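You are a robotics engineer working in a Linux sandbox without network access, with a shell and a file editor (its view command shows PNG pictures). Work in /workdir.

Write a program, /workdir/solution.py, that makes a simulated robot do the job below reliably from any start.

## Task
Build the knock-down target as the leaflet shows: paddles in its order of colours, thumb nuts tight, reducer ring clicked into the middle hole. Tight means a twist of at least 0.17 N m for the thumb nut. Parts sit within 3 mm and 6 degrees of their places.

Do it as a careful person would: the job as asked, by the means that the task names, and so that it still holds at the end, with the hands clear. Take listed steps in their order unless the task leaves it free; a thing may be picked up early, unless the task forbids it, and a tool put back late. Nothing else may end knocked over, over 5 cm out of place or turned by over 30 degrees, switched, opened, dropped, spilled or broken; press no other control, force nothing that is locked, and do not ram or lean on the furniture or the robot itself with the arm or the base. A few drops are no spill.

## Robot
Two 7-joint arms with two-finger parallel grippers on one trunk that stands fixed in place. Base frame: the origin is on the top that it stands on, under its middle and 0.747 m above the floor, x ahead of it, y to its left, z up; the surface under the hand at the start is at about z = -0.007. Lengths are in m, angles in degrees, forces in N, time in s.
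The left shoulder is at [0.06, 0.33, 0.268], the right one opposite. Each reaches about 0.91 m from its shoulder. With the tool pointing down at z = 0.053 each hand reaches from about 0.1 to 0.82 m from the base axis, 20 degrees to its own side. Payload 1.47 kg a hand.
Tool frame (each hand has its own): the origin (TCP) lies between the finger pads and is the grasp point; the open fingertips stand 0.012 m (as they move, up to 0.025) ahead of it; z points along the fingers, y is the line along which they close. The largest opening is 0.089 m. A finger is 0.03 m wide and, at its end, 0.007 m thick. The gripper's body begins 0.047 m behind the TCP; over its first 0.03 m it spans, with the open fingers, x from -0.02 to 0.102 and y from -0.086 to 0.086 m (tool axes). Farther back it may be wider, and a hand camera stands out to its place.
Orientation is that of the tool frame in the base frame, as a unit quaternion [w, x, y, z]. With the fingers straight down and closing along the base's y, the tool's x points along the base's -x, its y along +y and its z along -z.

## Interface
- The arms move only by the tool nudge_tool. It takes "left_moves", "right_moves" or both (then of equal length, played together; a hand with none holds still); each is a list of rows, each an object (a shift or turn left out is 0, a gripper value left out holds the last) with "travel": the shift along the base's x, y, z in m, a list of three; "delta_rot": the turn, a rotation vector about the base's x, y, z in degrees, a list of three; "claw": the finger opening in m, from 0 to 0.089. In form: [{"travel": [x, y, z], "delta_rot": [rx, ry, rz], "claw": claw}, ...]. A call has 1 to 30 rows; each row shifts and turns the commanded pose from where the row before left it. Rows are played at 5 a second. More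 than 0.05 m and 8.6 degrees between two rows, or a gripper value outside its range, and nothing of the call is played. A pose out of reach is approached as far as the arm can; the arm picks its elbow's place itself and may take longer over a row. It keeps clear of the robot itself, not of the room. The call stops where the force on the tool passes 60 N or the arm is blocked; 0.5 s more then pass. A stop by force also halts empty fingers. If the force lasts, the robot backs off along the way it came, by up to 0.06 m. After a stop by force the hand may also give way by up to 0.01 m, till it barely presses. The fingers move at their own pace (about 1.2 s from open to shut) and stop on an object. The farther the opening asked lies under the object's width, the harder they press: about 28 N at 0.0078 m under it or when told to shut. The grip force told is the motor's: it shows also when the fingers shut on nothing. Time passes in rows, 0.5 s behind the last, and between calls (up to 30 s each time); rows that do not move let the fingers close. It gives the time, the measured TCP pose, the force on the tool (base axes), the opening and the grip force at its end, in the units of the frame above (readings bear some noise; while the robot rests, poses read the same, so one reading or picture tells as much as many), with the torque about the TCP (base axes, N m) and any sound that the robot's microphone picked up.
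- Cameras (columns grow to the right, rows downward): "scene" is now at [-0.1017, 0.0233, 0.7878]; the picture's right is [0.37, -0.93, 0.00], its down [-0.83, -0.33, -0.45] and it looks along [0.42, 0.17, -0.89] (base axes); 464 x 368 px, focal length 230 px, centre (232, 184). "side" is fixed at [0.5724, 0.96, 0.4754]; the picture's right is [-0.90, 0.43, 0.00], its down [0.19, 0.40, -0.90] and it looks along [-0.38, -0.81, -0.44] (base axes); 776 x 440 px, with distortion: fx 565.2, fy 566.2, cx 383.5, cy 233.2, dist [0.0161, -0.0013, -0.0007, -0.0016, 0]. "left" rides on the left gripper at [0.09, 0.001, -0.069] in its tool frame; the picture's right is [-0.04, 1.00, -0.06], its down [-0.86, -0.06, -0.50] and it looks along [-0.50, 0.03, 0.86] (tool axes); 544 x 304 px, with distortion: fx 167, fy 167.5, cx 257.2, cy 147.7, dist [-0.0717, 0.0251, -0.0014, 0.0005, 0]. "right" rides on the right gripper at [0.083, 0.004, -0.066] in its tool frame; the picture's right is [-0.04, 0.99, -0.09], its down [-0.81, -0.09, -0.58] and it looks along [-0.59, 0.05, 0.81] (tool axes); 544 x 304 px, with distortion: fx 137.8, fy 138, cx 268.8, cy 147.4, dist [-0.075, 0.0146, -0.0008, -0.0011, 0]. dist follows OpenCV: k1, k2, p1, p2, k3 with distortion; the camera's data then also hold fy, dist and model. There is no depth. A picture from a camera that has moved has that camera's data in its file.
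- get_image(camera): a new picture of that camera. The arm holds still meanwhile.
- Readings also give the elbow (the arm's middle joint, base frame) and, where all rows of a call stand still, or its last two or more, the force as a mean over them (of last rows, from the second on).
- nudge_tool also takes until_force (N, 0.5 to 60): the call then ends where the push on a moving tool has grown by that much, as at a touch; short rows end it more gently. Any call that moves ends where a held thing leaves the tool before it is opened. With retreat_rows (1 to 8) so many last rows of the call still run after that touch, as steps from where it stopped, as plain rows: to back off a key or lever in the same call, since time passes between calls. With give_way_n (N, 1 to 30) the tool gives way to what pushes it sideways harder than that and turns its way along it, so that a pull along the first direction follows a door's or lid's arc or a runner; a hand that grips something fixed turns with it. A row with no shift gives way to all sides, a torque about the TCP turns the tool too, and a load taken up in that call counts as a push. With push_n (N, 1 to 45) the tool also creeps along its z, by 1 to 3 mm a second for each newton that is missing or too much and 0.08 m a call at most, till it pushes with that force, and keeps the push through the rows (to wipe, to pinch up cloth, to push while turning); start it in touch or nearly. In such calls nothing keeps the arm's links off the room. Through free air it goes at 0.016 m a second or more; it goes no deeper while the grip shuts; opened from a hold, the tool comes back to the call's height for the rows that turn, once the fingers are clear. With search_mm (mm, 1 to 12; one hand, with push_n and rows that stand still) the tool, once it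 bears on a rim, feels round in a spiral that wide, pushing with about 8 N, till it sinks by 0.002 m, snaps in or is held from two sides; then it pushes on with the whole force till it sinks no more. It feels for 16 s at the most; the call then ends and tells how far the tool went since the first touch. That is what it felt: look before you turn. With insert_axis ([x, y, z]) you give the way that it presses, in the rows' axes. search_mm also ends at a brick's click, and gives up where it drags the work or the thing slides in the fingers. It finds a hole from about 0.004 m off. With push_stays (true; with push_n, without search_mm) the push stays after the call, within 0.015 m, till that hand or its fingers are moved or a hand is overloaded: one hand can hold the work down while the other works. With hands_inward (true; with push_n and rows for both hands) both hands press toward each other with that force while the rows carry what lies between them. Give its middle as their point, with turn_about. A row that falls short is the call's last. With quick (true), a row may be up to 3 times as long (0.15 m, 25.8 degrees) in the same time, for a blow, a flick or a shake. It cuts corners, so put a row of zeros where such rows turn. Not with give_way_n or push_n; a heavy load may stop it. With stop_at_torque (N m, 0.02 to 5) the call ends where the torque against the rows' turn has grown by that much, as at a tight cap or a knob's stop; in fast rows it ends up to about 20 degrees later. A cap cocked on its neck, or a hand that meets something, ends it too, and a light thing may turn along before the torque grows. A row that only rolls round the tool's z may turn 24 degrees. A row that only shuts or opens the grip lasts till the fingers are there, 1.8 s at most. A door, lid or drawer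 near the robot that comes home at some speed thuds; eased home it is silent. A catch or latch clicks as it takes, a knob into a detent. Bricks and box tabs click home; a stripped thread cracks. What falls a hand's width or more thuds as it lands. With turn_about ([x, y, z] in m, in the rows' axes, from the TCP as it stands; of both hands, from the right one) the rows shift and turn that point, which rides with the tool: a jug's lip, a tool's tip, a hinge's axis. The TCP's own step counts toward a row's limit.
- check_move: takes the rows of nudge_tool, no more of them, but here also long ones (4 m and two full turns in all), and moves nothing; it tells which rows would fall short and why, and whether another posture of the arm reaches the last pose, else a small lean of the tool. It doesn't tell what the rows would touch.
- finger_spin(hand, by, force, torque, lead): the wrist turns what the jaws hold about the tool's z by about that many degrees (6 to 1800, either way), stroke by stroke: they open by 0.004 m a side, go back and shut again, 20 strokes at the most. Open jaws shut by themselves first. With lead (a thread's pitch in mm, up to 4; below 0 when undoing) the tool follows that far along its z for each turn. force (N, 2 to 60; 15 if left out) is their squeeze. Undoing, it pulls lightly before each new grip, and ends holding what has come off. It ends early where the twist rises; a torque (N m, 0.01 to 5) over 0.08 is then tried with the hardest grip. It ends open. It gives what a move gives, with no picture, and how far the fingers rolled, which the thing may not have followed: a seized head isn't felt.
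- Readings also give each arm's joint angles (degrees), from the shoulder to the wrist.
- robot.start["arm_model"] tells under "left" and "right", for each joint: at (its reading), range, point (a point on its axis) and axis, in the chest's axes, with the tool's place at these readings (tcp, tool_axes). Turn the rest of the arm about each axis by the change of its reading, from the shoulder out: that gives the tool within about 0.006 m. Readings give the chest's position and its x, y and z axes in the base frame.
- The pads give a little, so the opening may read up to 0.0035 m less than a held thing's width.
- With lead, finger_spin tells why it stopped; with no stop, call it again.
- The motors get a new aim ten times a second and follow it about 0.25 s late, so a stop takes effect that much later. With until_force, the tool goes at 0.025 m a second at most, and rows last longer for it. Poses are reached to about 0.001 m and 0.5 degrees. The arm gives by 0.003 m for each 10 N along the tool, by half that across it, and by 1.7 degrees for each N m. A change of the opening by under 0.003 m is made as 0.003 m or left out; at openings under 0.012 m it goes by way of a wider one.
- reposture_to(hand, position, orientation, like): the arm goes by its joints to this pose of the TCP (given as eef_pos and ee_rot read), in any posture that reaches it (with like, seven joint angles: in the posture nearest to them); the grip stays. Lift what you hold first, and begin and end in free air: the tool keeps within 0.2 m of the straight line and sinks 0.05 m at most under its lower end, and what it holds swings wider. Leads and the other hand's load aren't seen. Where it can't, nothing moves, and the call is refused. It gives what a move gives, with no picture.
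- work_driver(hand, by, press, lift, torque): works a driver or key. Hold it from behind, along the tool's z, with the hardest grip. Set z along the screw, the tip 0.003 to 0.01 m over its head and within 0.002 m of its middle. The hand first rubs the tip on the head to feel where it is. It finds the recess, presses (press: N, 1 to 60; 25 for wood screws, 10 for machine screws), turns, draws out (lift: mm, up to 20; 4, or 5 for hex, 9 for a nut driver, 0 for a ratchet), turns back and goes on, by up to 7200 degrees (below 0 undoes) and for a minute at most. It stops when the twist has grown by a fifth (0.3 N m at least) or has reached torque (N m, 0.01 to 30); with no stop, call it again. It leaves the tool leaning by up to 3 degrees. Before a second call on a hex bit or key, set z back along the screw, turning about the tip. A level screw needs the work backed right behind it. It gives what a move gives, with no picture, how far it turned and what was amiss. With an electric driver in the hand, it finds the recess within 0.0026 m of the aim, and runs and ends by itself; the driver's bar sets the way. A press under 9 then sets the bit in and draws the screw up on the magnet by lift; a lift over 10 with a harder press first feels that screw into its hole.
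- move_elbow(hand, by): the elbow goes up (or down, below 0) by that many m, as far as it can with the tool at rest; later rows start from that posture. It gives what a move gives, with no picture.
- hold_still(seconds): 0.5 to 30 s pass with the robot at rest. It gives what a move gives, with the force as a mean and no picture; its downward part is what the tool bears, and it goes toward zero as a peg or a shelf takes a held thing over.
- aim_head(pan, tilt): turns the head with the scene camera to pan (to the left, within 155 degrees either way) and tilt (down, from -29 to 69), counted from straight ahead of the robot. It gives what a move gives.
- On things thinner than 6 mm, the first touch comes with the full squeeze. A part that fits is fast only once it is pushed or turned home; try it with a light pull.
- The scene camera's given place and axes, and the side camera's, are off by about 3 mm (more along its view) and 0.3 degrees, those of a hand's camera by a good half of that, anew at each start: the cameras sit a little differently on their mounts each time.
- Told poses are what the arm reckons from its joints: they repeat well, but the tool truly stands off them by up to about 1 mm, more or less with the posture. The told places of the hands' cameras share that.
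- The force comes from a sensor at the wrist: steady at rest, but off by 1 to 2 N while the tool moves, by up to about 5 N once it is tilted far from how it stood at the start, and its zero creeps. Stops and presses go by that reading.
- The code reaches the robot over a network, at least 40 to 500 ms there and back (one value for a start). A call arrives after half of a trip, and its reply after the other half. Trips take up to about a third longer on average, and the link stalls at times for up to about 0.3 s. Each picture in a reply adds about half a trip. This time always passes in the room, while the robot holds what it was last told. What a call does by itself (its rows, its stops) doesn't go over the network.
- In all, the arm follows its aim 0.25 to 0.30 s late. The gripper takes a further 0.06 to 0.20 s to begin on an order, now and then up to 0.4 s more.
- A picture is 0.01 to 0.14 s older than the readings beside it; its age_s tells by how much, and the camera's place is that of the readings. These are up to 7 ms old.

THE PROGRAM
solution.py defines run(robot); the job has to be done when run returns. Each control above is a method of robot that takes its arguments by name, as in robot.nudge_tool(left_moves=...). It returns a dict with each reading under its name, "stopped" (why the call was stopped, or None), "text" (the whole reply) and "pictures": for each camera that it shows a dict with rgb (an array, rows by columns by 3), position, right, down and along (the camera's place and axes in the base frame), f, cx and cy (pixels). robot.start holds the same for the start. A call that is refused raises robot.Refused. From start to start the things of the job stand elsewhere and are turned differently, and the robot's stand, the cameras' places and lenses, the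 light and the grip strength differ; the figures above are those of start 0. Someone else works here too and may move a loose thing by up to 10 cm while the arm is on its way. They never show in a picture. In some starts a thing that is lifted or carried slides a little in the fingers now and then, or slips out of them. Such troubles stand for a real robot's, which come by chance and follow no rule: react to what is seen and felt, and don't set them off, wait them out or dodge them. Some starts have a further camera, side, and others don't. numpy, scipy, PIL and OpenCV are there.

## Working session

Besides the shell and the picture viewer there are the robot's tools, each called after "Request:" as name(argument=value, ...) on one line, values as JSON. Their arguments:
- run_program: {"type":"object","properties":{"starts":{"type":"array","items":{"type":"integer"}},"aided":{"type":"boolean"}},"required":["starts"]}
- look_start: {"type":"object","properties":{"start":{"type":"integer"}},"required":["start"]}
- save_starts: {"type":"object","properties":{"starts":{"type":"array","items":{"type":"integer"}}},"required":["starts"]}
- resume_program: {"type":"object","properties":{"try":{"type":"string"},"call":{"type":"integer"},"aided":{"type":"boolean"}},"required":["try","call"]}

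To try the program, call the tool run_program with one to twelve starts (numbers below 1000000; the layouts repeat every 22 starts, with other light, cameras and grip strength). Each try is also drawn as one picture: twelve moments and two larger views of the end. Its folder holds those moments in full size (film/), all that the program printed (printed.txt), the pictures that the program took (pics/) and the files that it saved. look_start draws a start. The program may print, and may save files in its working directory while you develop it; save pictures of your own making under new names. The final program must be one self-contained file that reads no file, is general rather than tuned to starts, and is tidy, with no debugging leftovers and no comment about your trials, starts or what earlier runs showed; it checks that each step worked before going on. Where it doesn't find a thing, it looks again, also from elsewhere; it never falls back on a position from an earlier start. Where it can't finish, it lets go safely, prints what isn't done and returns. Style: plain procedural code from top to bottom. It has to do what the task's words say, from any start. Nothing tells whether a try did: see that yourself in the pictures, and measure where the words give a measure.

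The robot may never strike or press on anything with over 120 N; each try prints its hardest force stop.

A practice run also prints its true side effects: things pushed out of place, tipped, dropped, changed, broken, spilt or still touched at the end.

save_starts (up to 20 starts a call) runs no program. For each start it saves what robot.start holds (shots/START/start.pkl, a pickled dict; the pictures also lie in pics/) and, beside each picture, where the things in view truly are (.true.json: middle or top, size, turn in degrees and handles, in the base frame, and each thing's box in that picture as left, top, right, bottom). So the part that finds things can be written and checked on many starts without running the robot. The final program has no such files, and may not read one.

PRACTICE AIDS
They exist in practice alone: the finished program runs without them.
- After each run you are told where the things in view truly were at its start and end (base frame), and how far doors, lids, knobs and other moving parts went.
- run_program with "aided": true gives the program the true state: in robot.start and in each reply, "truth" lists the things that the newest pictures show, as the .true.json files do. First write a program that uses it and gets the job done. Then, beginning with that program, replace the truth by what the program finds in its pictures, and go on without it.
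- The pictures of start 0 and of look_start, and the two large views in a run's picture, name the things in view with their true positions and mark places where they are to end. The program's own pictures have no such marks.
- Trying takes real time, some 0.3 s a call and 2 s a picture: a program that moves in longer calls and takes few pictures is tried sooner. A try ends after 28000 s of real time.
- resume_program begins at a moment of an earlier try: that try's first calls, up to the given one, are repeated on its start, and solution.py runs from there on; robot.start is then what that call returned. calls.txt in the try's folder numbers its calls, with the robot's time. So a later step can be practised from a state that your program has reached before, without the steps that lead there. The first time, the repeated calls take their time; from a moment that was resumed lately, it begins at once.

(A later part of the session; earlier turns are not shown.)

```bash
cd /workdir && cat src/f_plan.py src/g_job.py
```

```text
# ---------------------------------------------------------------- planning grips and ways

SPARE = 0.01
CARRY_HEIGHT = 0.085
UPRIGHT, LEANING, STEEP = (0,), (0, 15, 30, 45, -20), (65, 70)


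def points_on(boxes, step):
    clouds = []
    for _, axes, middle, half in boxes:
        cloud = np.stack(np.meshgrid(*[np.linspace(-1, 1, int(2 * size / step) + 2) for size in half]), -1)
        clouds.append(cloud[abs(cloud).max(-1) == 1] * half @ axes.T + middle)
    return np.concatenate(clouds)


def width_of(job, kind):
    return KIT[kind]["grip"][2] * job.scale / 1000


def grip_at(point, width, yaw, lean, aside):
    """A grip on a point of a part, with the tool's pose in the part's frame."""
    depth = 0 if lean in STEEP else 0.005
    pose = tool_at(point, yaw) @ frame((aside, 0, 0), turn((0, lean, 0))) @ frame((0, 0, depth - fingertip(width)))
    return {"pose": pose, "width": width, "yaw": yaw, "style": (lean, aside), "cost": abs(lean) / 12 + (aside != 0)}


def grips_on(job, kind, leans, sides=(0,)):
    """The ways to grip a part from above."""
    x, tips, width, aside = np.array(KIT[kind]["grip"]) * job.scale / 1000
    heights = {lean: max(tips, 0.002 + 0.015 * abs(np.sin(np.radians(lean)))) + 0.005 for lean in leans}
    return [grip_at((x, 0, heights[lean]), width, yaw, lean, side * aside)
            for yaw, lean, side in itertools.product(KIT[kind]["yaws"], leans, sides)]


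def steep_grips(job, kind, upside_down=False):
    """Grips so nearly level that they hold a round part both standing and lying, with the fingers just off the top."""
    width, tips = width_of(job, kind), KIT[kind]["grip"][1] * job.scale / 1000
    grips = [grip_at((0, 0, max(tips + 0.005, 0.0018 + 0.015 * np.sin(np.radians(lean)))), width, yaw, lean,
                     width / 2 - 0.0015 - 0.015 * np.cos(np.radians(lean)))
             for yaw, lean in itertools.product(ANY_YAW, STEEP)]
    if upside_down:
        return [dict(grip, pose=end_for_end(kind, frame(), job.scale) @ grip["pose"], yaw=-grip["yaw"])
                for grip in grips]
    return grips


def on_its_side(job, kind):
    """The pose of a round part that lies along x with its middle over the origin."""
    return frame((-top_of(kind, job.scale) / 2, 0, width_of(job, kind) / 2), turn((0, 90, 0)))


def side_grips(job, kind):
    """The ways to grip a round part that lies on its side: across it, or by its ends."""
    across, length, grips = width_of(job, kind), top_of(kind, job.scale), []
    for yaw, aside in itertools.product((0, 90, 180, 270), (0, 0.009, -0.009)):
        width, lift = (length, 0.007) if yaw % 180 else (across, 0.003)
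        for lean, high in [(0, 1), (55, 0)] + [(lean, 0) for lean in LEANING]:
            height = max(across / 2 + high * lift, 0.0055 + 0.0135 * abs(np.sin(np.radians(lean))))
            grip = grip_at((0, 0, height), width, yaw, lean, aside)
            grips.append(dict(grip, pose=inverse(on_its_side(job, kind)) @ grip["pose"], style=len(grips),
                              cost=grip["cost"] + high))
    return grips


def others_than(job, thing):
    return assembly(job) + [other for other in job.loose if other is not thing]


def awkwardness(job, hand, pose, opening, things):
    """How much is against having the open hand at this pose; infinite where it would touch something."""
    fingers, body = apply(pose, points_on(finger_solids(opening), 0.008)), apply(pose, points_on(HAND, 0.014))
    roll = abs(wrist_roll(hand, pose))
    cramped = tilt_of(pose) < 130 and from_shoulder(hand, pose @ WRIST)[0] < 0.27
    if fingers[:, 2].min() < -0.0005 or body[:, 2].min() < 0.012 or roll > 160 or cramped:
        return np.inf
    solids = solids_of([thing for thing in things if apart(thing["pose"], pose) < 0.3], job.scale)
    room = min(distance_to(solids, fingers[fingers[:, 2] < 0.085]).min(initial=1),
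               distance_to(solids, body[body[:, 2] < 0.095]).min(initial=1) - 0.006, body[:, 2].min() - 0.011)
    if room < 0.001 or np.min(on_map(job.clutter, body) + 0.5 * body[:, 2]) < 0.005:
        return np.inf
    overhang = sum(np.max(0.03 - on_map(job.clutter, part) - 0.3 * part[:, 2], initial=0) for part in (body, fingers))
    return (max(0.008 - room, 0) / 0.003) ** 2 + overhang / 0.02 + (roll / 160) ** 4


def way_through(*ends):
    """The tool's poses down to each end and up again, with some room to correct."""
    shifts = [(0, 0, 0.09), (0.004, 0.004, 0), (-0.004, 0.004, 0), (0, -0.005, 0), (0, 0, 0.09)]
    return [shifted(end, shift) for end in ends for shift in shifts]


def best_grip(job, hand, thing, place, grips):
    """The best way for the hand to bring the part to the place, as (grip, turn of the part there), or None.

    Each further attempt leaves more to chance, so that a grip that has failed is not chosen over and over.
    """
    others, period = others_than(job, thing), KIT[thing["kind"]]["period"] or 15
    whims = 0.5 * job.attempt * np.random.default_rng(job.attempt).random(len(grips))
    poses, costs = {}, {}
    for k, grip in enumerate(grips):
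        for end, part in (("grasp", thing["pose"]), ("release", place)):
            pose = poses[end, k] = part @ grip["pose"]
            costs[end, k] = awkwardness(job, hand, pose, grip["width"] + SPARE, others) + grip["cost"] + whims[k]
        costs["release", k] -= 5 * pose[:2, 0] @ (job.back - place)[:2, 3]

    def cost(pair):
        return sum(costs[end] for end in pair) + np.ptp([wrist_roll(hand, poses[end]) for end in pair]) / 240

    @functools.lru_cache(None)
    def reached(*ends):
        return in_reach(job, hand, way_through(*[poses[end] for end in ends]))

    pairs = [(("grasp", i), ("release", k)) for (i, first), (k, second) in itertools.product(enumerate(grips), repeat=2)
             if first["style"] == second["style"] and (second["yaw"] - first["yaw"]) % period == 0]
    for grasp, release in sorted((pair for pair in pairs if cost(pair) < np.inf), key=cost):
        if reached(grasp) and reached(release) and reached(grasp, release):
            return grips[grasp[1]], flat(0, 0, 0, grips[release[1]]["yaw"] - grips[grasp[1]]["yaw"])
    return None


def strain(hand, *poses):
    """How far the poses lie outside the arm's comfortable range; infinite if out of its reach."""
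    distances = [from_shoulder(hand, pose)[0] for pose in poses]
    if max(distances) > 0.82:
        return np.inf
    return 80 * max(0.25 - min(distances), 0) + 20 * max(max(distances) - 0.63, 0)


def plan(job, things, places, grips):
    """Readies a hand that can bring one of the parts to one of the places; gives (hand, part, grip, pose) or None."""
    def effort(hand, thing, place):
        return (strain(hand, thing["pose"], place) + (hand != job.hand) + 2 * apart(thing["pose"], places[0])
                + 5 * doubts(job, thing))

    trips = list(itertools.product(things, places))
    for hand in sorted(SIDES, key=lambda hand: min((effort(hand, *trip) for trip in trips), default=0)):
        choice = sorted((trip for trip in trips if effort(hand, *trip) < np.inf), key=lambda trip: effort(hand, *trip))
        if choice:
            ready(job, hand)
        for thing, place in choice:
            best = best_grip(job, hand, thing, place, grips)
            if best:
                return hand, thing, best[0], place @ best[1]
    return None


def free_places(job, thing, turns, enough=0.06):
    """A few level poses on bare top where the part has room and the hands get to it well, the best first."""
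    room = np.minimum(job.clutter, distance_to(solids_of(others_than(job, thing), job.scale), TOP))
    room = np.minimum(room, TOP[..., 0] - 0.09)
    cloud = points_on(solids_of([dict(thing, pose=frame())], job.scale), 0.02)
    yaw = yaw_of(thing["pose"] @ flat(0, 0, 0, 90)) - 90
    rated = []
    for spot, turned in itertools.product(TOP[::10, ::10].reshape(-1, 3), turns):
        pose = flat(*spot, yaw + turned)
        clear, strains = on_map(room, apply(pose, cloud)).min(), [strain(hand, pose) for hand in SIDES]
        if clear > 0.008 and min(strains) < 1:
            passage = on_map(job.clutter, points_along([job.back[:3, 3], spot], 0.02)).min()
            remote = 3 * apart(pose, thing["pose"]) + 30 * max(spot[0] - job.back[0, 3] - 0.05, 0)
            rated.append((min(sum(strains), 2) + remote - 60 * min(clear, enough) - 100 * min(passage, 0.1), pose))
    places = []
    for _, pose in sorted(rated, key=lambda entry: entry[0]):
        if len(places) < 3 and all(apart(pose, other) > 0.06 for other in places):
            places.append(pose)
    return places


def side_places(job, thing):
    """A few free poses for a round part on its side, from which the right hand can stand it up."""
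    ready(job, "right")
    kind, places = thing["kind"], []
    for spot, yaw in itertools.product(free_places(job, thing, (0,), 0.14), range(0, 360, 45)):
        place = flat(*spot[:3, 3], yaw) @ on_its_side(job, kind)
        if len(places) < 5 and best_grip(job, "right", dict(thing, pose=place), spot, steep_grips(job, kind)):
            places.append(place)
    return places


def way_round(job, hand, goal):
    """Corners of a way to the goal that takes a small held part around the assembly rather than across it."""
    extent = abs(points_on(solids_of([dict(job.held, pose=frame())], job.scale), 1)[:, :2]).max()
    half = np.array([0.065, 0.12]) * job.scale + extent + 0.015
    start, (x, y), (goal_x, goal_y, z) = job.aim[hand], half + 0.005, apply(inverse(job.back), goal[:3, 3])
    corners = apply(job.back, [(x, y, z), (x, -y, z), (-x, -y, z), (-x, y, z)])
    gates = apply(job.back, [(x, goal_y, z), (-x, goal_y, z), (goal_x, y, z), (goal_x, -y, z)])

    def cost(via):
        points = points_along([start[:3, 3], *via, goal[:3, 3]], 0.005)
        across = (abs(apply(inverse(job.back), points)[:, :2]) < half).all(1)
        return len(via) + np.sum(1 + 4 * across + 40 * (on_map(job.clutter, points) < 0.035))

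    ways = [(*first, gate) for count in range(3) for first in itertools.permutations(corners, count) for gate in gates]
    for via in sorted([()] + ways, key=cost)[:6] if extent < 0.06 else ():
        if in_reach(job, hand, between(hand, start, goal, 0.06, 45, via)):
            return via
    return ()


# ---------------------------------------------------------------- handling parts

def approach(job, hand, thing, grip):
    """Brings the open hand above the part, and measures the part's pose from there."""
    set_grip(job, hand, 0.07)
    move(job, hand, raised(thing["pose"] @ grip["pose"], CARRY_HEIGHT))
    view = look(job, hand)
    if thing.get("astray"):
        seen = fit([behind(view, others_than(job, thing), job.scale)], thing["kind"], thing["pose"], job.scale, LEVEL_FIT)
        if seen["support"] > 0.6:
            thing["pose"] = seen["pose"]
    else:
        thing["pose"] = find_again(job, view, thing)


def right_way_up(job, hand, thing, grip):
    """Feels whether the part stands on the top with its head up; if not, notes how it lies."""
    kind = thing["kind"]
    approach(job, hand, thing, grip)
    higher = touch(job, hand, apply(thing["pose"], (0, 0, top_of(kind, job.scale))),
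                   yaw_of(thing["pose"] @ grip["pose"]), KIT[kind]["collar"] * job.scale / 1000)
    move(job, hand, raised(job.aim[hand], 0.03), 0.01)
    if abs(higher) > 0.009:
        raise missed(job, thing, f"the {kind} is not felt where it is seen")
    if higher < -0.0018:
        thing.update(pose=end_for_end(kind, thing["pose"], job.scale), astray=True)
    elif higher > 0.0022:
        thing.update(pose=raised(thing["pose"], higher), astray=True)
    return not thing.get("astray")


def pick(job, hand, thing, grip):
    """Takes the part and lifts it."""
    kind, width, spare, short = thing["kind"], grip["width"], SPARE, 0.003
    approach(job, hand, thing, grip)
    grasp = thing["pose"] @ grip["pose"]
    if thing.get("astray"):
        short, spare = 0.006, min((SPARE, 0.02, 0.03), key=lambda spare: awkwardness(
            job, hand, grasp, width + spare, others_than(job, thing)) - 30 * spare)
    set_grip(job, hand, width + spare)
    if not feel(job, hand, raised(grasp, 0.02), 6, 0.005):
        feel(job, hand, grasp, 6, 0.003)
    if np.linalg.norm((tool(job, hand) - grasp)[:3, 3]) < short:
        set_grip(job, hand, width - 0.009)
    if abs(gap(job, hand) - width) > 0.003:
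        raise missed(job, thing, f"the fingers did not get hold of the {kind}")
    in_hand = squeezed(inverse(tool(job, hand)) @ thing["pose"], inverse(grip["pose"]))
    job.held = dict(thing, width=gap(job, hand), in_hand=in_hand)
    job.loose = [other for other in job.loose if other is not thing]
    move(job, hand, raised(job.aim[hand], CARRY_HEIGHT), 0.02)


def squeezed(in_hand, planned):
    """Closing fingers centre a part between them and square it to the pads; its place along them stays."""
    tipped = turn_vector(in_hand[:3, :3] @ planned[:3, :3].T) * (0, 1, 0)
    return frame(in_hand[:3, 3] * (1, 0, 1) + planned[:3, 3] * (0, 1, 0), turn(tipped) @ planned[:3, :3])


def tool_for(job, pose):
    """Where the tool has to be for the held part to have this pose."""
    return pose @ inverse(job.held["in_hand"])


def carry(job, hand, place):
    goal = tool_for(job, raised(place, CARRY_HEIGHT - place[2, 3]))
    move(job, hand, goal, 0.022, way_round(job, hand, goal))


def let_go(job, hand):
    width, job.held, job.lost = job.held["width"], None, tool(job, hand)
    set_grip(job, hand, width + 0.8 * SPARE)
    move(job, hand, raised(job.aim[hand], 0.09), 0.02, slack=0.05)


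def set_down(job, hand, place):
    """Puts the held part down on the top."""
    thing, goal = dict(as_it_lies(job.held["kind"], place, job.scale), hue=job.held.get("hue")), tool_for(job, place)
    rise(job, hand, goal[2, 3] + CARRY_HEIGHT)
    carry(job, hand, place)
    if not feel(job, hand, raised(goal, 0.012), 6, 0.005):
        feel(job, hand, raised(goal, -0.008), 5, 0.0015)
    let_go(job, hand)
    job.loose.append(thing)
    job.misses = [pose for pose in job.misses if apart(pose, place) > 0.03]


def lay_out(job, thing):
    """Brings a part that lies badly to a free place; a round one may have to be laid on its side to be stood up."""
    kind, tilt, is_round = thing["kind"], tilt_of(thing["pose"]), not KIT[thing["kind"]]["period"]
    job.loose = [other for other in job.loose if other is not thing]
    places = free_places(job, thing, (0,) if is_round else (0, 90, -90), 0.14 if tilt > 130 else 0.06)
    swapped = dict(thing, pose=end_for_end(kind, thing["pose"], job.scale))
    if tilt > 130:
        chosen = (plan(job, [thing], side_places(job, thing), steep_grips(job, kind, upside_down=True))
                  or plan(job, [swapped], places, grips_on(job, kind, LEANING)))
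    elif tilt > 50 and is_round:
        chosen = plan(job, [thing] if "collar" in KIT[kind] else [thing, swapped], places, steep_grips(job, kind))
        if not chosen or doubts(job, thing) % 2:
            chosen = plan(job, [thing], side_places(job, thing), side_grips(job, kind))
    else:
        chosen = plan(job, [thing], places, grips_on(job, kind, LEANING, (0, 1, -1)))
    if not chosen:
        raise missed(job, thing, f"no hand can take the {kind} as it lies")
    hand, thing, grip, place = chosen
    pick(job, hand, thing, grip)
    set_down(job, hand, place)


def insert(job, hand, step):
    """Lowers the held part into its seat, feeling round where it lands on a rim; tells whether it went right in."""
    entry, rest, most = np.array(step["heights"]) * job.scale / 1000
    view = behind(look(job, hand), [dict(job.held, pose=tool(job, hand) @ job.held["in_hand"])], job.scale)
    support, back = measure_again(job, view, job.back, (0.001, 0.001, 0, 0, 0, 0.2))
    if support > 0.55:
        job.back = back
    goal = tool_for(job, job.back @ step["seat"])
    if feel(job, hand, raised(goal, entry + 0.009), 6, 0.005):
        raise Trouble(f"something is in the way above the {step['kind']}'s place")
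    settle(job, hand, raised(goal, entry + 0.004))
    feel(job, hand, raised(goal, rest - 0.006), 6, 0.0012)
    before, height = np.inf, (tool(job, hand) - goal)[2, 3]
    while rest + 0.0015 < height < before - 0.005:
        push(job, hand, 8)
        before, height = height, (tool(job, hand) - goal)[2, 3]
    if height > rest + 0.0015:
        push(job, hand, 8, search_mm=4)
        height = (tool(job, hand) - goal)[2, 3]
    if height > most or apart(tool(job, hand), goal) > 0.012:
        raise missed(job, job.held, f"the {step['kind']} does not go into its place")
    return height < rest + 0.0015


def plan_step(job, step):
    """Like plan, for bringing one of the step's parts to its seat."""
    kind, seat = step["kind"], job.back @ frame(np.array(step["place"]) * job.scale / 1000)
    for leans in [LEANING] if kind == "spacer" else [UPRIGHT] if "collar" in KIT[kind] else [UPRIGHT, LEANING]:
        chosen = plan(job, alike(job.loose, step), [seat], grips_on(job, kind, leans))
        if chosen:
            return chosen
    return None


def take_part(job, step):
    """Picks up the step's part, after laying out what lies badly; gives the hand and the part's seat on the back."""
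    for _ in range(10):
        if not alike(job.loose, step):
            raise Trouble(f"no loose {step['kind']} is to be seen")
        strays = [thing for thing in job.loose if thing.get("astray")]
        chosen = None if strays else plan_step(job, step)
        if not chosen:
            lay_out(job, min(strays or alike(job.loose, step), key=lambda thing: doubts(job, thing)))
            continue
        (hand, thing, grip, place), before = chosen, job.back
        if not track_back(job, look(job, hand)) or apart(job.back, before) > 0.01:
            raise Trouble("the back is no longer where it was")
        if "collar" not in KIT[step["kind"]] or right_way_up(job, hand, thing, grip):
            pick(job, hand, thing, grip)
            return hand, inverse(before) @ place
    raise Trouble(f"no hand can bring the {step['kind']} to its place")


def bring(job, step):
    """Takes the step's part from the top to its seat; tells whether it plainly sits there."""
    hand, seat = take_part(job, step)
    carry(job, hand, job.back @ seat)
    step["seat"] = seat
    went_in = insert(job, hand, step)
    let_go(job, hand)
    return went_in and seen_seated(job, hand, step, 0.6, 0.0025)


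# ---------------------------------------------------------------- checking and fastening

PITCH = 0.001
TWISTS = (0.27, 0.24, 0.21, 0.19)


def resting_pose(job, step):
    """Where the step's part lies before it is fastened."""
    loose = step["kind"] in ("nut", "ring")
    return raised(job.back @ step["seat"], loose * step["heights"][1] * job.scale / 1000)


def seen_seated(job, hand, step, support, tolerance):
    """Tells whether the hand's camera shows the step's part in its seat."""
    view = look(job, hand)
    track_back(job, view, [step])
    seat = resting_pose(job, step)
    seen = fit([behind(view, assembly(job), job.scale)], step["kind"], seat, job.scale, (0.003, 0.003, 0, 0, 0, 2))
    miss = inverse(seat) @ seen["pose"]
    return seen["support"] > support and np.linalg.norm(miss[:3, 3]) < tolerance and abs(yaw_of(miss)) < 4


def hover(job, step):
    """Brings an open hand upright above the step's seat; gives that hand and the tool's pose on the part."""
    seat = raised(resting_pose(job, step), 0.015 * (step["kind"] == "spacer"))
    chosen = plan(job, [dict(step, pose=seat)], [seat], grips_on(job, step["kind"], UPRIGHT))
    if not chosen:
        raise Trouble(f"no hand gets above the {step['kind']}")
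    hand, _, grip, _ = chosen
    set_grip(job, hand, 0.07)
    track_back(job, look(job, hand), [step])
    move(job, hand, raised(resting_pose(job, step) @ grip["pose"], 0.09))
    return hand, grip["pose"]


def felt_height(job, hand, step, grip):
    """Sets the fingertips on the part; tells how far it stands above its seat."""
    kind, seat = step["kind"], job.back @ step["seat"]
    top = apply(seat, (grip[0, 3], 0, top_of(kind, job.scale)))
    return touch(job, hand, top, yaw_of(seat @ grip), min(width_of(job, kind) - 0.005, 0.016))


def inspect(job, step):
    """Tells by sight and by touch whether the step's part is in its seat."""
    hand, grip = hover(job, step)
    if not seen_seated(job, hand, step, 0.25, 0.005):
        return False
    return -0.003 < felt_height(job, hand, step, grip) < (resting_pose(job, step) - step["seat"])[2, 3] + 0.002


def click_in(job, step):
    """Presses the ring down, harder and harder, until it has snapped in."""
    ready(job, min(SIDES, key=lambda hand: from_shoulder(hand, job.back)[0]))
    hand, grip = hover(job, step)
    for force in (15, 28, 40, 45):
        if felt_height(job, hand, step, grip) < 0.002 and "snap" in job.sounds:
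            return
        push(job, hand, force)
    if "snap" not in job.sounds:
        felt_height(job, hand, step, grip)
        feel(job, hand, raised(job.aim[hand], -0.029), 52, 0.001)
    if "snap" not in job.sounds:
        raise Trouble("the ring does not click in")


def tighten(job, hand, goal):
    """Grips the nut hard and turns it step by step up to the goal; gives the most twist felt twice in a row."""
    idle, last, most = job.readings[hand + "_ft_torque"][2], 0.0, 0.0
    set_grip(job, hand, 0)
    for _ in range(17):
        roll_tool(job, hand, -3)
        twist = job.readings[hand + "_ft_torque"][2] - idle
        most, last = max(most, min(twist, last)), twist
        if most >= goal:
            break
    return most


def screw_down(job, step):
    """Turns the nut down its stud, stroke by stroke, until it is tight."""
    hand, grip = hover(job, step)
    width, lowest = width_of(job, "nut"), job.back @ step["seat"] @ grip
    heading, roll = from_shoulder(hand, lowest)[1], wrist_roll(hand, lowest)

    def at(roll, turned):
        return tool_at(lowest[:3, 3] + (0, 0, max(0.005 - PITCH * turned / 360, 0)), heading + roll)

    set_grip(job, hand, width + SPARE)
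    if feel(job, hand, at(roll, 0), 6, 0.004):
        raise Trouble("the fingers do not get down beside the nut")
    low, high = (next((end for end in np.arange(side * 135, roll, -side * 15)
                       if in_reach(job, hand, [at(end + side * 10, 0)])), roll) for side in (-1, 1))
    elbow = job.readings[hand + "_elbow"][2]
    turned, snug, goals = 0, False, list(TWISTS)
    while turned < 3200 and goals and high - low > 50:
        roll_tool(job, hand, high - wrist_roll(hand, job.aim[hand]))
        if job.readings[hand + "_elbow"][2] < elbow - 0.015:
            lift_elbow(job, hand)
        settle(job, hand, at(high, turned))
        felt = 0
        if snug:
            felt = tighten(job, hand, goals[0])
            snug = felt > 0.13
        else:
            set_grip(job, hand, width - 0.005)
            snug = roll_tool(job, hand, low - high, PITCH, stop_at_torque=0.08)
        if gap(job, hand) < width - 0.0035:
            raise Trouble("the nut is not between the fingers")
        turned += high - wrist_roll(hand, tool(job, hand))
        set_grip(job, hand, width + SPARE)
        if felt > 0.13 and felt >= goals.pop(0):
            move(job, hand, raised(job.aim[hand], 0.05), 0.02)
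            higher = felt_height(job, hand, step, grip)
            if higher > 0.0025:
                raise Trouble("the nut is stuck above the plate")
            if higher < -0.0025:
                print("Not done as the leaflet shows: a nut is tight but upside down.")
            return
    raise Trouble("the nut does not get tight")


# ---------------------------------------------------------------- the job

ATTEMPTS = 10


def leaflet_steps():
    """Each part's place on the back, and how far above it the part enters, comes to rest, and may be let go (mm)."""
    steps = [("strip", (28, 0, 8), (3, 0, 5))] + [("paddle", (-0.3, y, 20), (10.5, 0, 6.5)) for y in LANES]
    steps += [("bar", (-40, 0, 30.5), (9.5, 0, 6.5))] + [("spacer", (x, y, 8), (50, 20, 30)) for x, y in STUDS]
    steps += [("plate", (0, 0, 44), (14, 0, 8))] + [("nut", (x, y, 47), (11, 5, 9)) for x, y in STUDS]
    steps += [("ring", (28, 0, 40.5), (6.5, 1.2, 5))]
    return [dict(zip(("kind", "place", "heights"), step)) for step in steps]


def take_stock(job):
    """Finds the parts and the clutter around them, reads the leaflet, and notes the looks of each step's part."""
    views = survey(job)
    if len(job.loose) < len(job.steps) and job.attempt < 4:
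        raise Trouble("not all of the kit's parts are to be seen")
    job.clutter = clutter_distances(views, assembly(job) + job.loose, job.scale)
    for step, hue in zip([step for step in job.steps if step["kind"] == "paddle"], read_leaflet(job, views)):
        step["hue"] = hue
    for step in job.steps:
        if not alike(job.loose, step):
            raise Trouble(f"no {step['kind']} is to be seen")
        note_looks(views, step, alike(job.loose, step), job.scale, assembly(job) + job.loose, job.clutter)


def do_step(job, step):
    """Does one step of the leaflet, or what an earlier attempt has left of it."""
    if not ("seat" in step and inspect(job, step)):
        if job.attempt:
            look_again(job, step)
        if not (bring(job, step) or inspect(job, step)):
            raise Trouble(f"the {step['kind']} does not sit in its place")
    if step["kind"] == "nut":
        screw_down(job, step)
    if step["kind"] == "ring":
        click_in(job, step)


def back_off(job):
    """Puts a held part back where it was taken from and lifts the hand away."""
    if job.held:
        set_down(job, job.hand, job.held["pose"])
    elif job.hand:
        set_grip(job, job.hand, gap(job, job.hand) + 0.006)
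        rise(job, job.hand, 0.17)


def persist(job, action, *arguments):
    """Does the action; after a failure backs off and tries again."""
    for job.attempt in range(ATTEMPTS):
        try:
            if job.attempt:
                back_off(job)
            return action(job, *arguments)
        except Trouble as trouble:
            if job.attempt == ATTEMPTS - 1:
                raise
            print(f"Trying again: {trouble}.")


def run(robot):
    job = types.SimpleNamespace(robot=robot, readings=dict(robot.start), sounds="", level=dict.fromkeys(SIDES, 0.0),
                                aim={}, mount={}, hand=None, held=None, back=None, scale=1.0, loose=[], clutter=None,
                                misses=[], lost=None, attempt=0, steps=leaflet_steps(), done=[])
    try:
        for hand in SIDES:
            job.aim[hand] = tool(job, hand)
            move(job, hand, shifted(job.aim[hand], (-0.05, 0, 0.36 - job.aim[hand][2, 3])), slack=np.inf)
        for hand in SIDES:
            park(job, hand)
        calibrate(job)
        persist(job, take_stock)
        while job.steps:
            job.sounds, job.lost = "", None
            persist(job, do_step, job.steps[0])
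            job.done.append(job.steps.pop(0))
        print("The target is built.")
    except Trouble as trouble:
        print(f"Giving up: {trouble}. Not done: {', '.join(step['kind'] for step in job.steps)}.")
    with contextlib.suppress(Trouble):
        back_off(job)
        if job.hand:
            park(job, job.hand)
```

```bash
cd /workdir && sed -n 40,215p src/c_vision.py; cat harness.py; cat build.sh; cat ev.sh fl.sh
```

```text
        pixels = pixels[pixels[:, 0] != -999]
        if len(pixels) > 2:
            hull = cv2.convexHull(np.round(pixels).astype(np.int32))
            cv2.fillConvexPoly(mask, hull, value)
            cv2.polylines(mask, [hull], True, value, 1 + 2 * grow)
    return mask


def prepared(view, blockers):
    clear = np.zeros(view["rgb"].shape[:2], np.float32)
    clear[3:-3, 3:-3] = 1
    return dict(view, maps=colour_maps(view["rgb"]), blockers=blockers, clear=paint(clear, view, blockers, 0, 3))


def behind(view, things, scale):
    """The view, knowing that these things may hide what is sought; the high ones hide all that lies on the top."""
    solids = solids_of(things, scale)
    high = [solid for solid in solids if solid[2][2] > 0.04]
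    return dict(view, blockers=view["blockers"] + solids, clear=paint(view["clear"].copy(), view, high, 0, 1))


# ---------------------------------------------------------------- fitting a part's edges

def edge_rows(kind, pose, scale, view):
    """The edges of a part that the view should show."""
    eye = view["eye"]
    step = 2.5 * np.linalg.norm(pose[:3, 3] - eye) / view["lens"][0, 0]
    pieces = [outline(placed(KIT[kind]["body"], pose, scale), eye, step)]
    facing = (eye - pose[:3, 3]) @ pose[:3, 2] / np.linalg.norm(eye - pose[:3, 3])
    for x, y, radius, z in KIT[kind].get("marks", []):
        if (facing if z else -facing) > 0.5:
            rim = around(radius / 1000, step)
            points = apply(pose, (rim * radius + [x, y, z]) * scale / 1000)
            pieces.append(np.stack([points, np.cross([0, 0, 1], rim) @ pose[:3, :3].T, -rim @ pose[:3, :3].T], 1))
    rows = np.concatenate(pieces)
    hidden = first_hit(view["blockers"], eye, rows[:, 0], 0.0015) < 1
    return rows[in_picture(view, project(view, rows[:, 0]), 4) & ~hidden]


def nearest_edges(view, rows, reach):
    """For each expected edge point: the edge found across it, the way across, and how distinct it is."""
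    points = rows[:, 0]
    pixels = project(view, points)
    along = project(view, points + rows[:, 1] * 1e-4) - pixels
    along /= np.linalg.norm(along, axis=1, keepdims=True) + 1e-12
    across = along[:, ::-1] * [1, -1]
    across *= np.sign(((project(view, points + rows[:, 2] * 1e-4) - pixels) * across).sum(1))[:, None]
    offsets = np.arange(-2 * reach - 5, 2 * reach + 6) / 2
    lines = pixels[:, None] + offsets[:, None] * across[:, None]
    profiles = sum(sample(view["rgb"], lines + side * along[:, None]) for side in (-1, 0, 1)) / 3
    tints = profiles / (profiles.sum(-1, keepdims=True) + 40)
    foreign = np.linalg.norm(tints - np.median(tints[:, 2 * reach], 0), axis=-1)
    distinct = np.clip((foreign[:, 8:] - foreign[:, :-8]) / (foreign[:, 8:] + foreign[:, :-8] + 0.03), 0, 1)
    linear = 255 * (profiles / 255) ** 1.6
    slope, offsets = np.linalg.norm(linear[:, 6:-2] - linear[:, 2:-6], axis=-1), offsets[4:-4]
    peak = (slope[:, 1:-1] >= slope[:, :-2]) & (slope[:, 1:-1] > slope[:, 2:])
    merit = peak * (np.sqrt(slope) * distinct)[:, 1:-1] * np.exp(-0.5 * (offsets[1:-1] / reach) ** 2)
    each, best = np.arange(len(rows)), merit.argmax(1) + 1
    before, at, after = (slope[each, best + side] for side in (-1, 0, 1))
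    found = offsets[best] + 0.25 * np.clip((before - after) / np.minimum(before - 2 * at + after, -1e-6), -1, 1)
    return pixels + found[:, None] * across, across, distinct[each, best] * (merit.max(1) > 0)


def fit(views, kind, pose, scale, spread, slack=0.005, about=None):
    """Lays a part's edges on the pictures.

    spread says how far each of these may give, 0 for not at all: three shifts and three turns (in the frame
    about), then the scale and the six figures of the camera's mount. slack is how far off the guess may be.
    """
    spread = np.r_[spread, np.zeros(13 - len(spread))]
    free = np.diag(spread)[spread > 0]
    about = frame(pose[:3, 3]) if about is None else about

    def state(amounts):
        change = amounts @ free
        return about @ frame(change[:3], turn(change[3:6])) @ inverse(about) @ pose, scale + change[6], change[7:]

    def misses(amounts, matches):
        now, size, mount = state(amounts)
        return np.concatenate([((project(corrected(view, mount), apply(now, own * size)) - found) * across).sum(1)
                               for view, own, found, across, _ in matches])

    amounts, support = np.zeros(len(free)), 0.0
    for share in (1, 0.7, 0.45, 0.25, 0.1, 0):
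        now, size, mount = state(amounts)
        matches, reaches = [], []
        for view in views:
            seen = corrected(view, mount)
            rows = edge_rows(kind, now, size, seen)
            pixel = np.linalg.norm(now[:3, 3] - view["eye"]) / view["lens"][0, 0]
            reach = int(np.clip(1.5 + share * slack / pixel, 2, 30))
            if len(rows) > 7:
                matches.append((view, apply(inverse(now), rows[:, 0]) / size) + nearest_edges(seen, rows, reach))
                reaches += [(reach, max(0.8, 0.0008 / pixel))] * len(rows)
        if not matches:
            support = 0.0
            break
        reach, allowed = np.transpose(reaches)
        distinct = np.concatenate([match[4] for match in matches])
        miss = misses(amounts, matches)
        slopes = np.stack([(misses(amounts + 1e-3 * way, matches) - miss) * 1e3 for way in np.eye(len(free))], 1)
        step = np.zeros(len(free))
        for _ in range(6):
            weight = distinct / (1 + ((miss + slopes @ step) / (0.25 * reach)) ** 2)
            step = -np.linalg.solve(slopes.T * weight @ slopes + np.eye(len(free)), slopes.T @ (weight * miss) + amounts)
        amounts = amounts + step
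        support = np.mean((abs(miss + slopes @ step) < allowed) & (distinct > 0.15))
    now, size, mount = state(amounts)
    return {"kind": kind, "pose": now, "scale": size, "mount": mount, "support": support}


# ---------------------------------------------------------------- finding parts

CELL = 0.002


def ground(low, high, z=0.0):
    """A grid of points on a level plane."""
    x, y = np.meshgrid(np.arange(low[0], high[0], CELL), np.arange(low[1], high[1], CELL), indexing="ij")
    return np.stack([x, y, np.full_like(x, z)], -1)


TOP = ground((0, -0.36), (0.7, 0.66))


def on_map(values, points):
    """What a map of the top holds under each point."""
    cells = np.clip(np.round((points[..., :2] - TOP[0, 0, :2]) / CELL).astype(int), 0, np.array(values.shape) - 1)
    return values[cells[..., 0], cells[..., 1]]


def ground_around(pose, reach):
    return ground(pose[:2, 3] - reach, pose[:2, 3] + reach, pose[2, 3])


def footprints(views, kind, scale, grid):
    """Where the views agree that something of the part's colour and height stands, and where they see at all."""
    total, weights = np.zeros(grid.shape[:2]), np.zeros(grid.shape[:2])
    for view in views:
        levels = [project(view, grid + [0, 0, level * scale / 1000]) for level in KIT[kind]["levels"]]
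        sight = grid - view["eye"]
        weight = np.minimum(*[sample(view["clear"], pixels) for pixels in levels]) * sight[..., 2] ** 2
        weight = weight / (sight ** 2).sum(-1) ** 2
        total += weight * np.minimum(*[sample(view["maps"][KIT[kind]["colour"]], pixels) for pixels in levels])
        weights += weight
    return (total / (weights + 1e-6)).astype(np.float32), (weights > 0.5).astype(np.float32)


@functools.lru_cache(None)
def stencils(kind, scale, yaw):
    """Weights that average over a part's footprint, and over a band just around it."""
    solids = [(is_round, axes, middle * [1, 1, 0], half)
              for is_round, axes, middle, half in placed(KIT[kind]["body"], flat(0, 0, 0, yaw), scale)]
    extent = CELL * int(max(np.linalg.norm(middle) + np.linalg.norm(half) for _, _, middle, half in solids) / CELL + 5)
    grid = ground((-extent, -extent), (extent + CELL / 2, extent + CELL / 2))
    holes = [post(x, y, radius, -50, 50) for x, y, radius, _ in KIT[kind].get("marks", [])]
    distance = np.maximum(distance_to(solids, grid), -distance_to(placed(holes, flat(0, 0, 0, yaw), scale), grid))
    inside = (distance < 0) & (np.linalg.norm(grid, axis=-1) >= KIT[kind].get("bore", 0) / 1000)
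    border = (distance > 0.002) & (distance < 0.008)
    return [(mask / mask.sum()).astype(np.float32) for mask in (inside, border)]


def stand_out(cover, seen, masks):
    """From 0 to 1: how evenly a footprint at each place is stronger than the band around it."""
    means, scatter, shown = [], 0.06, 1
    for mask in masks:
        share, first, second = (cv2.filter2D(seen * cover ** power, -1, mask, borderType=cv2.BORDER_CONSTANT)
                                for power in (0, 1, 2))
        share = np.maximum(share, 0.01)
        means.append(first / share)
        scatter = scatter + 2 * np.maximum(second / share - means[-1] ** 2, 0)
        shown = shown * ramp(share, 0.3, 0.75)
    contrast = means[0] - means[1]
    return shown * contrast / np.sqrt(contrast ** 2 + scatter)




# ================= development harness
import pickle as _pk, time as _time, traceback as _tb
np.set_printoptions(suppress=True, precision=1, linewidth=200)
_LOG = []; _VIEWS = []; _J = {}; _SUM = []
def _log(*a): _LOG.append('%4d %6.1f ' % (_J.get('n', 0), _J.get('t', 0)) + '  ' * _J.get('d', 0) + ' '.join(str(x) for x in a))
def _p(T): return '%s y%.1f t%.1f' % (T[:3, 3] * 1e3, yaw_of(T), np.degrees(np.arccos(min(1, abs(T[2, 2])))))
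def _d(A, B): return '%s r%s' % ((A - B)[:3, 3] * 1e3, turn_vector(A[:3, :3] @ B[:3, :3].T))
class _Proxy:
    def __init__(s, r): s.r = r; s.start = r.start; s.Refused = r.Refused
    def __getattr__(s, name):
        def f(**k):
            drop = None
            if name == 'nudge_tool' and 'row' in _J:
                n = len(k.get('left_moves') or k['right_moves']); _J['row'] -= n
                if _J['row'] < 0: drop = (_J.pop('row') + n) / n
            if drop is not None and not _J['job'].held: drop = None
            if drop is not None:
                key = 'left_moves' if 'left_moves' in k else 'right_moves'; i = int(drop * len(k[key]))
                k[key][i]['claw'] = _J['job'].held['width'] + 0.012; k[key] = k[key][:i + 4]; _log('DROP', _J['job'].held['kind'], drop)
            r = getattr(s.r, name)(**k)
            if drop is not None: r = dict(r, stopped='injected', text=r['text'] + ' left the tool')
            _J['n'] = _J.get('n', 0) + 1; _J['t'] = r.get('clock', _J.get('t', 0))
            if r.get('truth'): _J['truth'] = r['truth']
            if name == 'check_move': _J['checks'] = _J.get('checks', 0) + 1
            if name in ('nudge_tool', 'reposture_to', 'finger_spin', 'move_elbow'):
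                h = k.get('hand') or ('left' if 'left_moves' in k else 'right')
                T = frame(r[h + '_eef_pos'], Rotation.from_quat(np.roll(r[h + '_ee_rot'], -1)).as_matrix())
                if 'job' in _J: T = raised(T, -_J['job'].level[h])
                ex = [l[:300].replace('the force on the tool changed by as much as was asked','TOUCH').split('; the commanded pose')[0] for l in r['text'].split('\n') if not l.startswith(('left_', 'right_', 'chest', 'head', 'clock', 'left joints', 'right joints', 'truth'))]
                _log('.', name[:5], h[0], len(k.get(h + '_moves', [])), {a: b for a, b in k.items() if a in ('until_force', 'push_n', 'stop_at_torque', 'search_mm')} or '', _p(T), 'F', r[h + '_ft_force'], 'M', r[h + '_ft_torque'], 'g', r[h + '_finger_gap'], r[h + '_grip_force'], _elbow(r, h), _truth(_J['job'].held['kind'], T) if 'job' in _J and _J['job'].held else '', *ex)
            return r
        return f
def _elbow(r, h):
    a = np.array(r[h + '_eef_pos'][:2]) - [0.06, 0.33 * SIDES[h]]; e = np.array(r[h + '_elbow']) - [0.06, 0.33 * SIDES[h], 0]
    return 'E%.0f/%.0f' % (100 * (a[0] * e[1] - a[1] * e[0]) / np.linalg.norm(a), 100 * e[2])
def _truth(kind, pose):
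    L = [t for t in _J.get('truth', []) if kind in t['name'].split()]
    if not L: return ''
    t = min(L, key=lambda t: np.linalg.norm(np.array(t['centre'][:2]) - pose[:2, 3]))
    return 'TRUE %s y%s t%s z%s' % (np.array(t['centre'][:2]) * 1e3, t.get('yaw'), t.get('tilt'), t.get('foot_top_z'))
def _trace(name, show=None):
    if name not in globals(): return
    f = globals()[name]
    def g(*a, **k):
        if a and isinstance(a[0], types.SimpleNamespace): _J['job'] = a[0]
        if show is None: _log('>', name, *[x if isinstance(x, (str, float)) else x.get('kind', '') + ' ' + str(x.get('place', '')) for x in a[1:] if isinstance(x, (str, dict, float))])
        _J['d'] = _J.get('d', 0) + 1
        try: r = f(*a, **k)
        except Trouble as e:
            if not hasattr(e, 'seen'): e.seen = 1; _log('!!!', name, e)
            raise
        finally: _J['d'] -= 1
        if show: _log('=', name, show(r, *a, **k))
        return r
    globals()[name] = g
def _keep(v, job, hand):
    _VIEWS.append({k: x for k, x in v.items() if k not in ('maps', 'clear', 'rgb')} | {'png': cv2.imencode('.png', v['rgb'].astype(np.uint8))[1], 'hand': hand, 'tool': tool(job, hand), 'n': _J['n'], 'truth': _J.get('truth'),
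        'job': _pk.dumps({k: x for k, x in vars(job).items() if k not in ('robot', 'readings', 'clutter')} | {k: [{a: b for a, b in s.items() if a not in ('colours', 'trust')} for s in getattr(job, k)] for k in ('steps', 'done')})})
    return '#%d' % (len(_VIEWS) - 1)
_trace('look', _keep)
_trace('fit', lambda r, v, kind, pose, *a, **k: '%s sup %.2f d %s at %s %s' % (kind, r['support'], _d(r['pose'], pose), _p(r['pose']), _truth(kind, r['pose'])))
_trace('find_parts', lambda r, v, kind, *a, **k: '%s %s' % (kind, ['%.2f %s' % (t['merit'], t.get('hue', '')) for t in r]))
_trace('measure_back', lambda r, job, hand: 'f %d level %.1f scale %.4f sup %.2f %s' % (r[0][0]['lens'][0,0], job.level[hand] * 1e3, r[1]['scale'], r[1]['support'], [t['size'][0]/.24 for t in _J.get('truth',[]) if 'back' in t['name']]))
_trace('calibrate', lambda r, job: [(m[:3]*1e3, m[3:]) for m in job.mount.values()])
_trace('plan', lambda r, job, things, place, *a, **k: '%s checks %s' % (r and '%s grasp %s release %s' % (r[0], _p(r[1]['pose'] @ r[2]['pose']), _p(r[3] @ r[2]['pose']) + ' w%.0f' % (r[2]['width'] * 1e3)), _J.pop('checks', 0)))
_trace('touch', lambda r, *a: '%.1f' % (r * 1e3))
_trace('find_strays', lambda R, v, step, *a: ['%s merit %.2f %s %s' % (_p(middle_of(_J['job'], r)), r['merit'], r.get('astray'), _truth(r['kind'], r['pose'])) for r in sorted(R, key=lambda r: -r['merit'])[:1]])
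_trace('stray_spots', lambda r, *a: [(p[:2, 3] * 1e3).round() for p in r[:6]])
_trace('tighten', lambda r, job, hand, goal: '%.2f of %.2f' % (r, goal))
_trace('seen_seated', lambda r, *a: r)
_trace('right_way_up', lambda r, job, hand, thing, grip: '%s %s' % (r, _truth(thing['kind'], thing['pose'])))
_trace('side_places', lambda r, *a: len(r))
_trace('inspect', lambda r, *a: r)
_trace('way_round', lambda r, job, hand, goal: [(v[:2] * 1e3).round() for v in r])
_trace('insert', lambda r, job, hand, step: '%s %s' % (r, _d(tool(job, hand), tool_for(job, job.back @ step['seat']))))
_trace('read_leaflet', lambda r, *a: r)
for _n in 'do_step survey pick carry insert let_go screw_down click_in hover back_off park ready set_down lay_out look_again look_around'.split(): _trace(_n)
import random as _rnd
import os as _os
_DROPS = {}
_MODES = [({'strip':.7,'paddle':.8,'bar':1}, {'strip','paddle','bar'}, 0)]
if _MODES:
    _DROPS, _ONLY, _SCREW = _rnd.choice(_MODES)
    _do_step = do_step
    def do_step(job, step):
        if step['kind'] in _ONLY: return _do_step(job, step)
        step['skip'] = 1
    _assembly = assembly
    def assembly(job, added=()):
        job.done[:] = [s for s in job.done if 'skip' not in s or _J.setdefault('skipped', []).append(s)]
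        return _assembly(job, added)
    _survey = survey
    def survey(job):
        n = len(job.steps); assembly(job); job.steps += _J.get('skipped', [])
        try: return _survey(job)
        finally: del job.steps[n:]
    if _SCREW < 1: screw_down = lambda *a: None
    if _SCREW < 0:
        _rwu = right_way_up
        def right_way_up(job, hand, thing, grip):
            r = _rwu(job, hand, thing, grip)
            if r and thing['kind'] not in _J:
                _J[thing['kind']] = 1; _log('FAKE FLIP'); thing.update(pose=end_for_end(thing['kind'], thing['pose'], job.scale), astray=True); return False
            return r
    if 'plate' not in _ONLY:
        _insert = insert
        def insert(job, hand, step):
            if step['kind'] == 'ring': job.attempt = ATTEMPTS - 1; raise Trouble('END OF TEST')
            return _insert(job, hand, step)
_travel = travel
def travel(job, hand, poses):
    if 'drop' in _J: _J['row'] = _J.pop('drop') * len(poses)
    return _travel(job, hand, poses)
_carry = carry
def carry(job, hand, place):
    step = job.steps[0]
    if not step.get('tried'):
        step['tried'] = 1
        if _rnd.random() < _DROPS.get(step['kind'], 0): _J['drop'] = _rnd.random()
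    return _carry(job, hand, place)
_run = run
def run(robot):
    t0 = _time.time()
    try: _run(_Proxy(robot))
    except Exception: _log(_tb.format_exc()); raise
    finally:
        open('log.txt', 'w').write('\n'.join(_LOG)); _pk.dump(_VIEWS, open('views.pkl', 'wb'))
        print(_os.getcwd(), _DROPS, 'calls', _J.get('n'), 'clock', _J.get('t'), 'real', round(_time.time() - t0), 'cpu', round(_time.process_time()))
cd /workdir; cat src/*.py harness.py > solution.py; python -c "import solution"
# ev.sh RUN [from to]: key events
W=300 sh lg.sh $1 ${2:-0} ${3:-99999} | grep -E 'DROP|FAKE|right_way|side_pl|!!!|find_stray|stray_spots|= plan|lay_out|Traceback|Error' | grep -vE 'plan (left|right) grasp (\[[^]]*\]).*release \2' | sed 's/array//g; s/[()]//g; s/\., / /g' | uniq -f1 | awk '{if ($0 ~ /plan None/) {n++; next} if (n) {printf "(%d x plan None) ", n; n=0} print}' | cut -c1-${W:-135}
# fl.sh RUN [from to]: compact flip/stray events
W=400 sh lg.sh $1 ${2:-0} ${3:-99999} | grep -E 'DROP|FAKE|right_way|!!!|find_stray|= plan|side_pl|Traceback|Error' | grep -vE 'plan .*[0-9] release .*t0.0 w.*checks [0-9]+XX' | sed -E 's/ z\[[^]]*\]//; s/TRUE/T/; s/right_way_up/up/; s/find_strays/FS/; s/([0-9]{2,})\.[0-9]?/\1/g; s/ = / /; s/grasp //; s/release/>/; s/merit //; s/checks /c/' | awk '{if ($0 ~ /plan (left|right) \[[^]]*\] y[-0-9.]* > .* t0.0 w/ && p !~ /side_pl|plan None|FS/) next; p=$0; print}' | cut -c1-${W:-110}
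```

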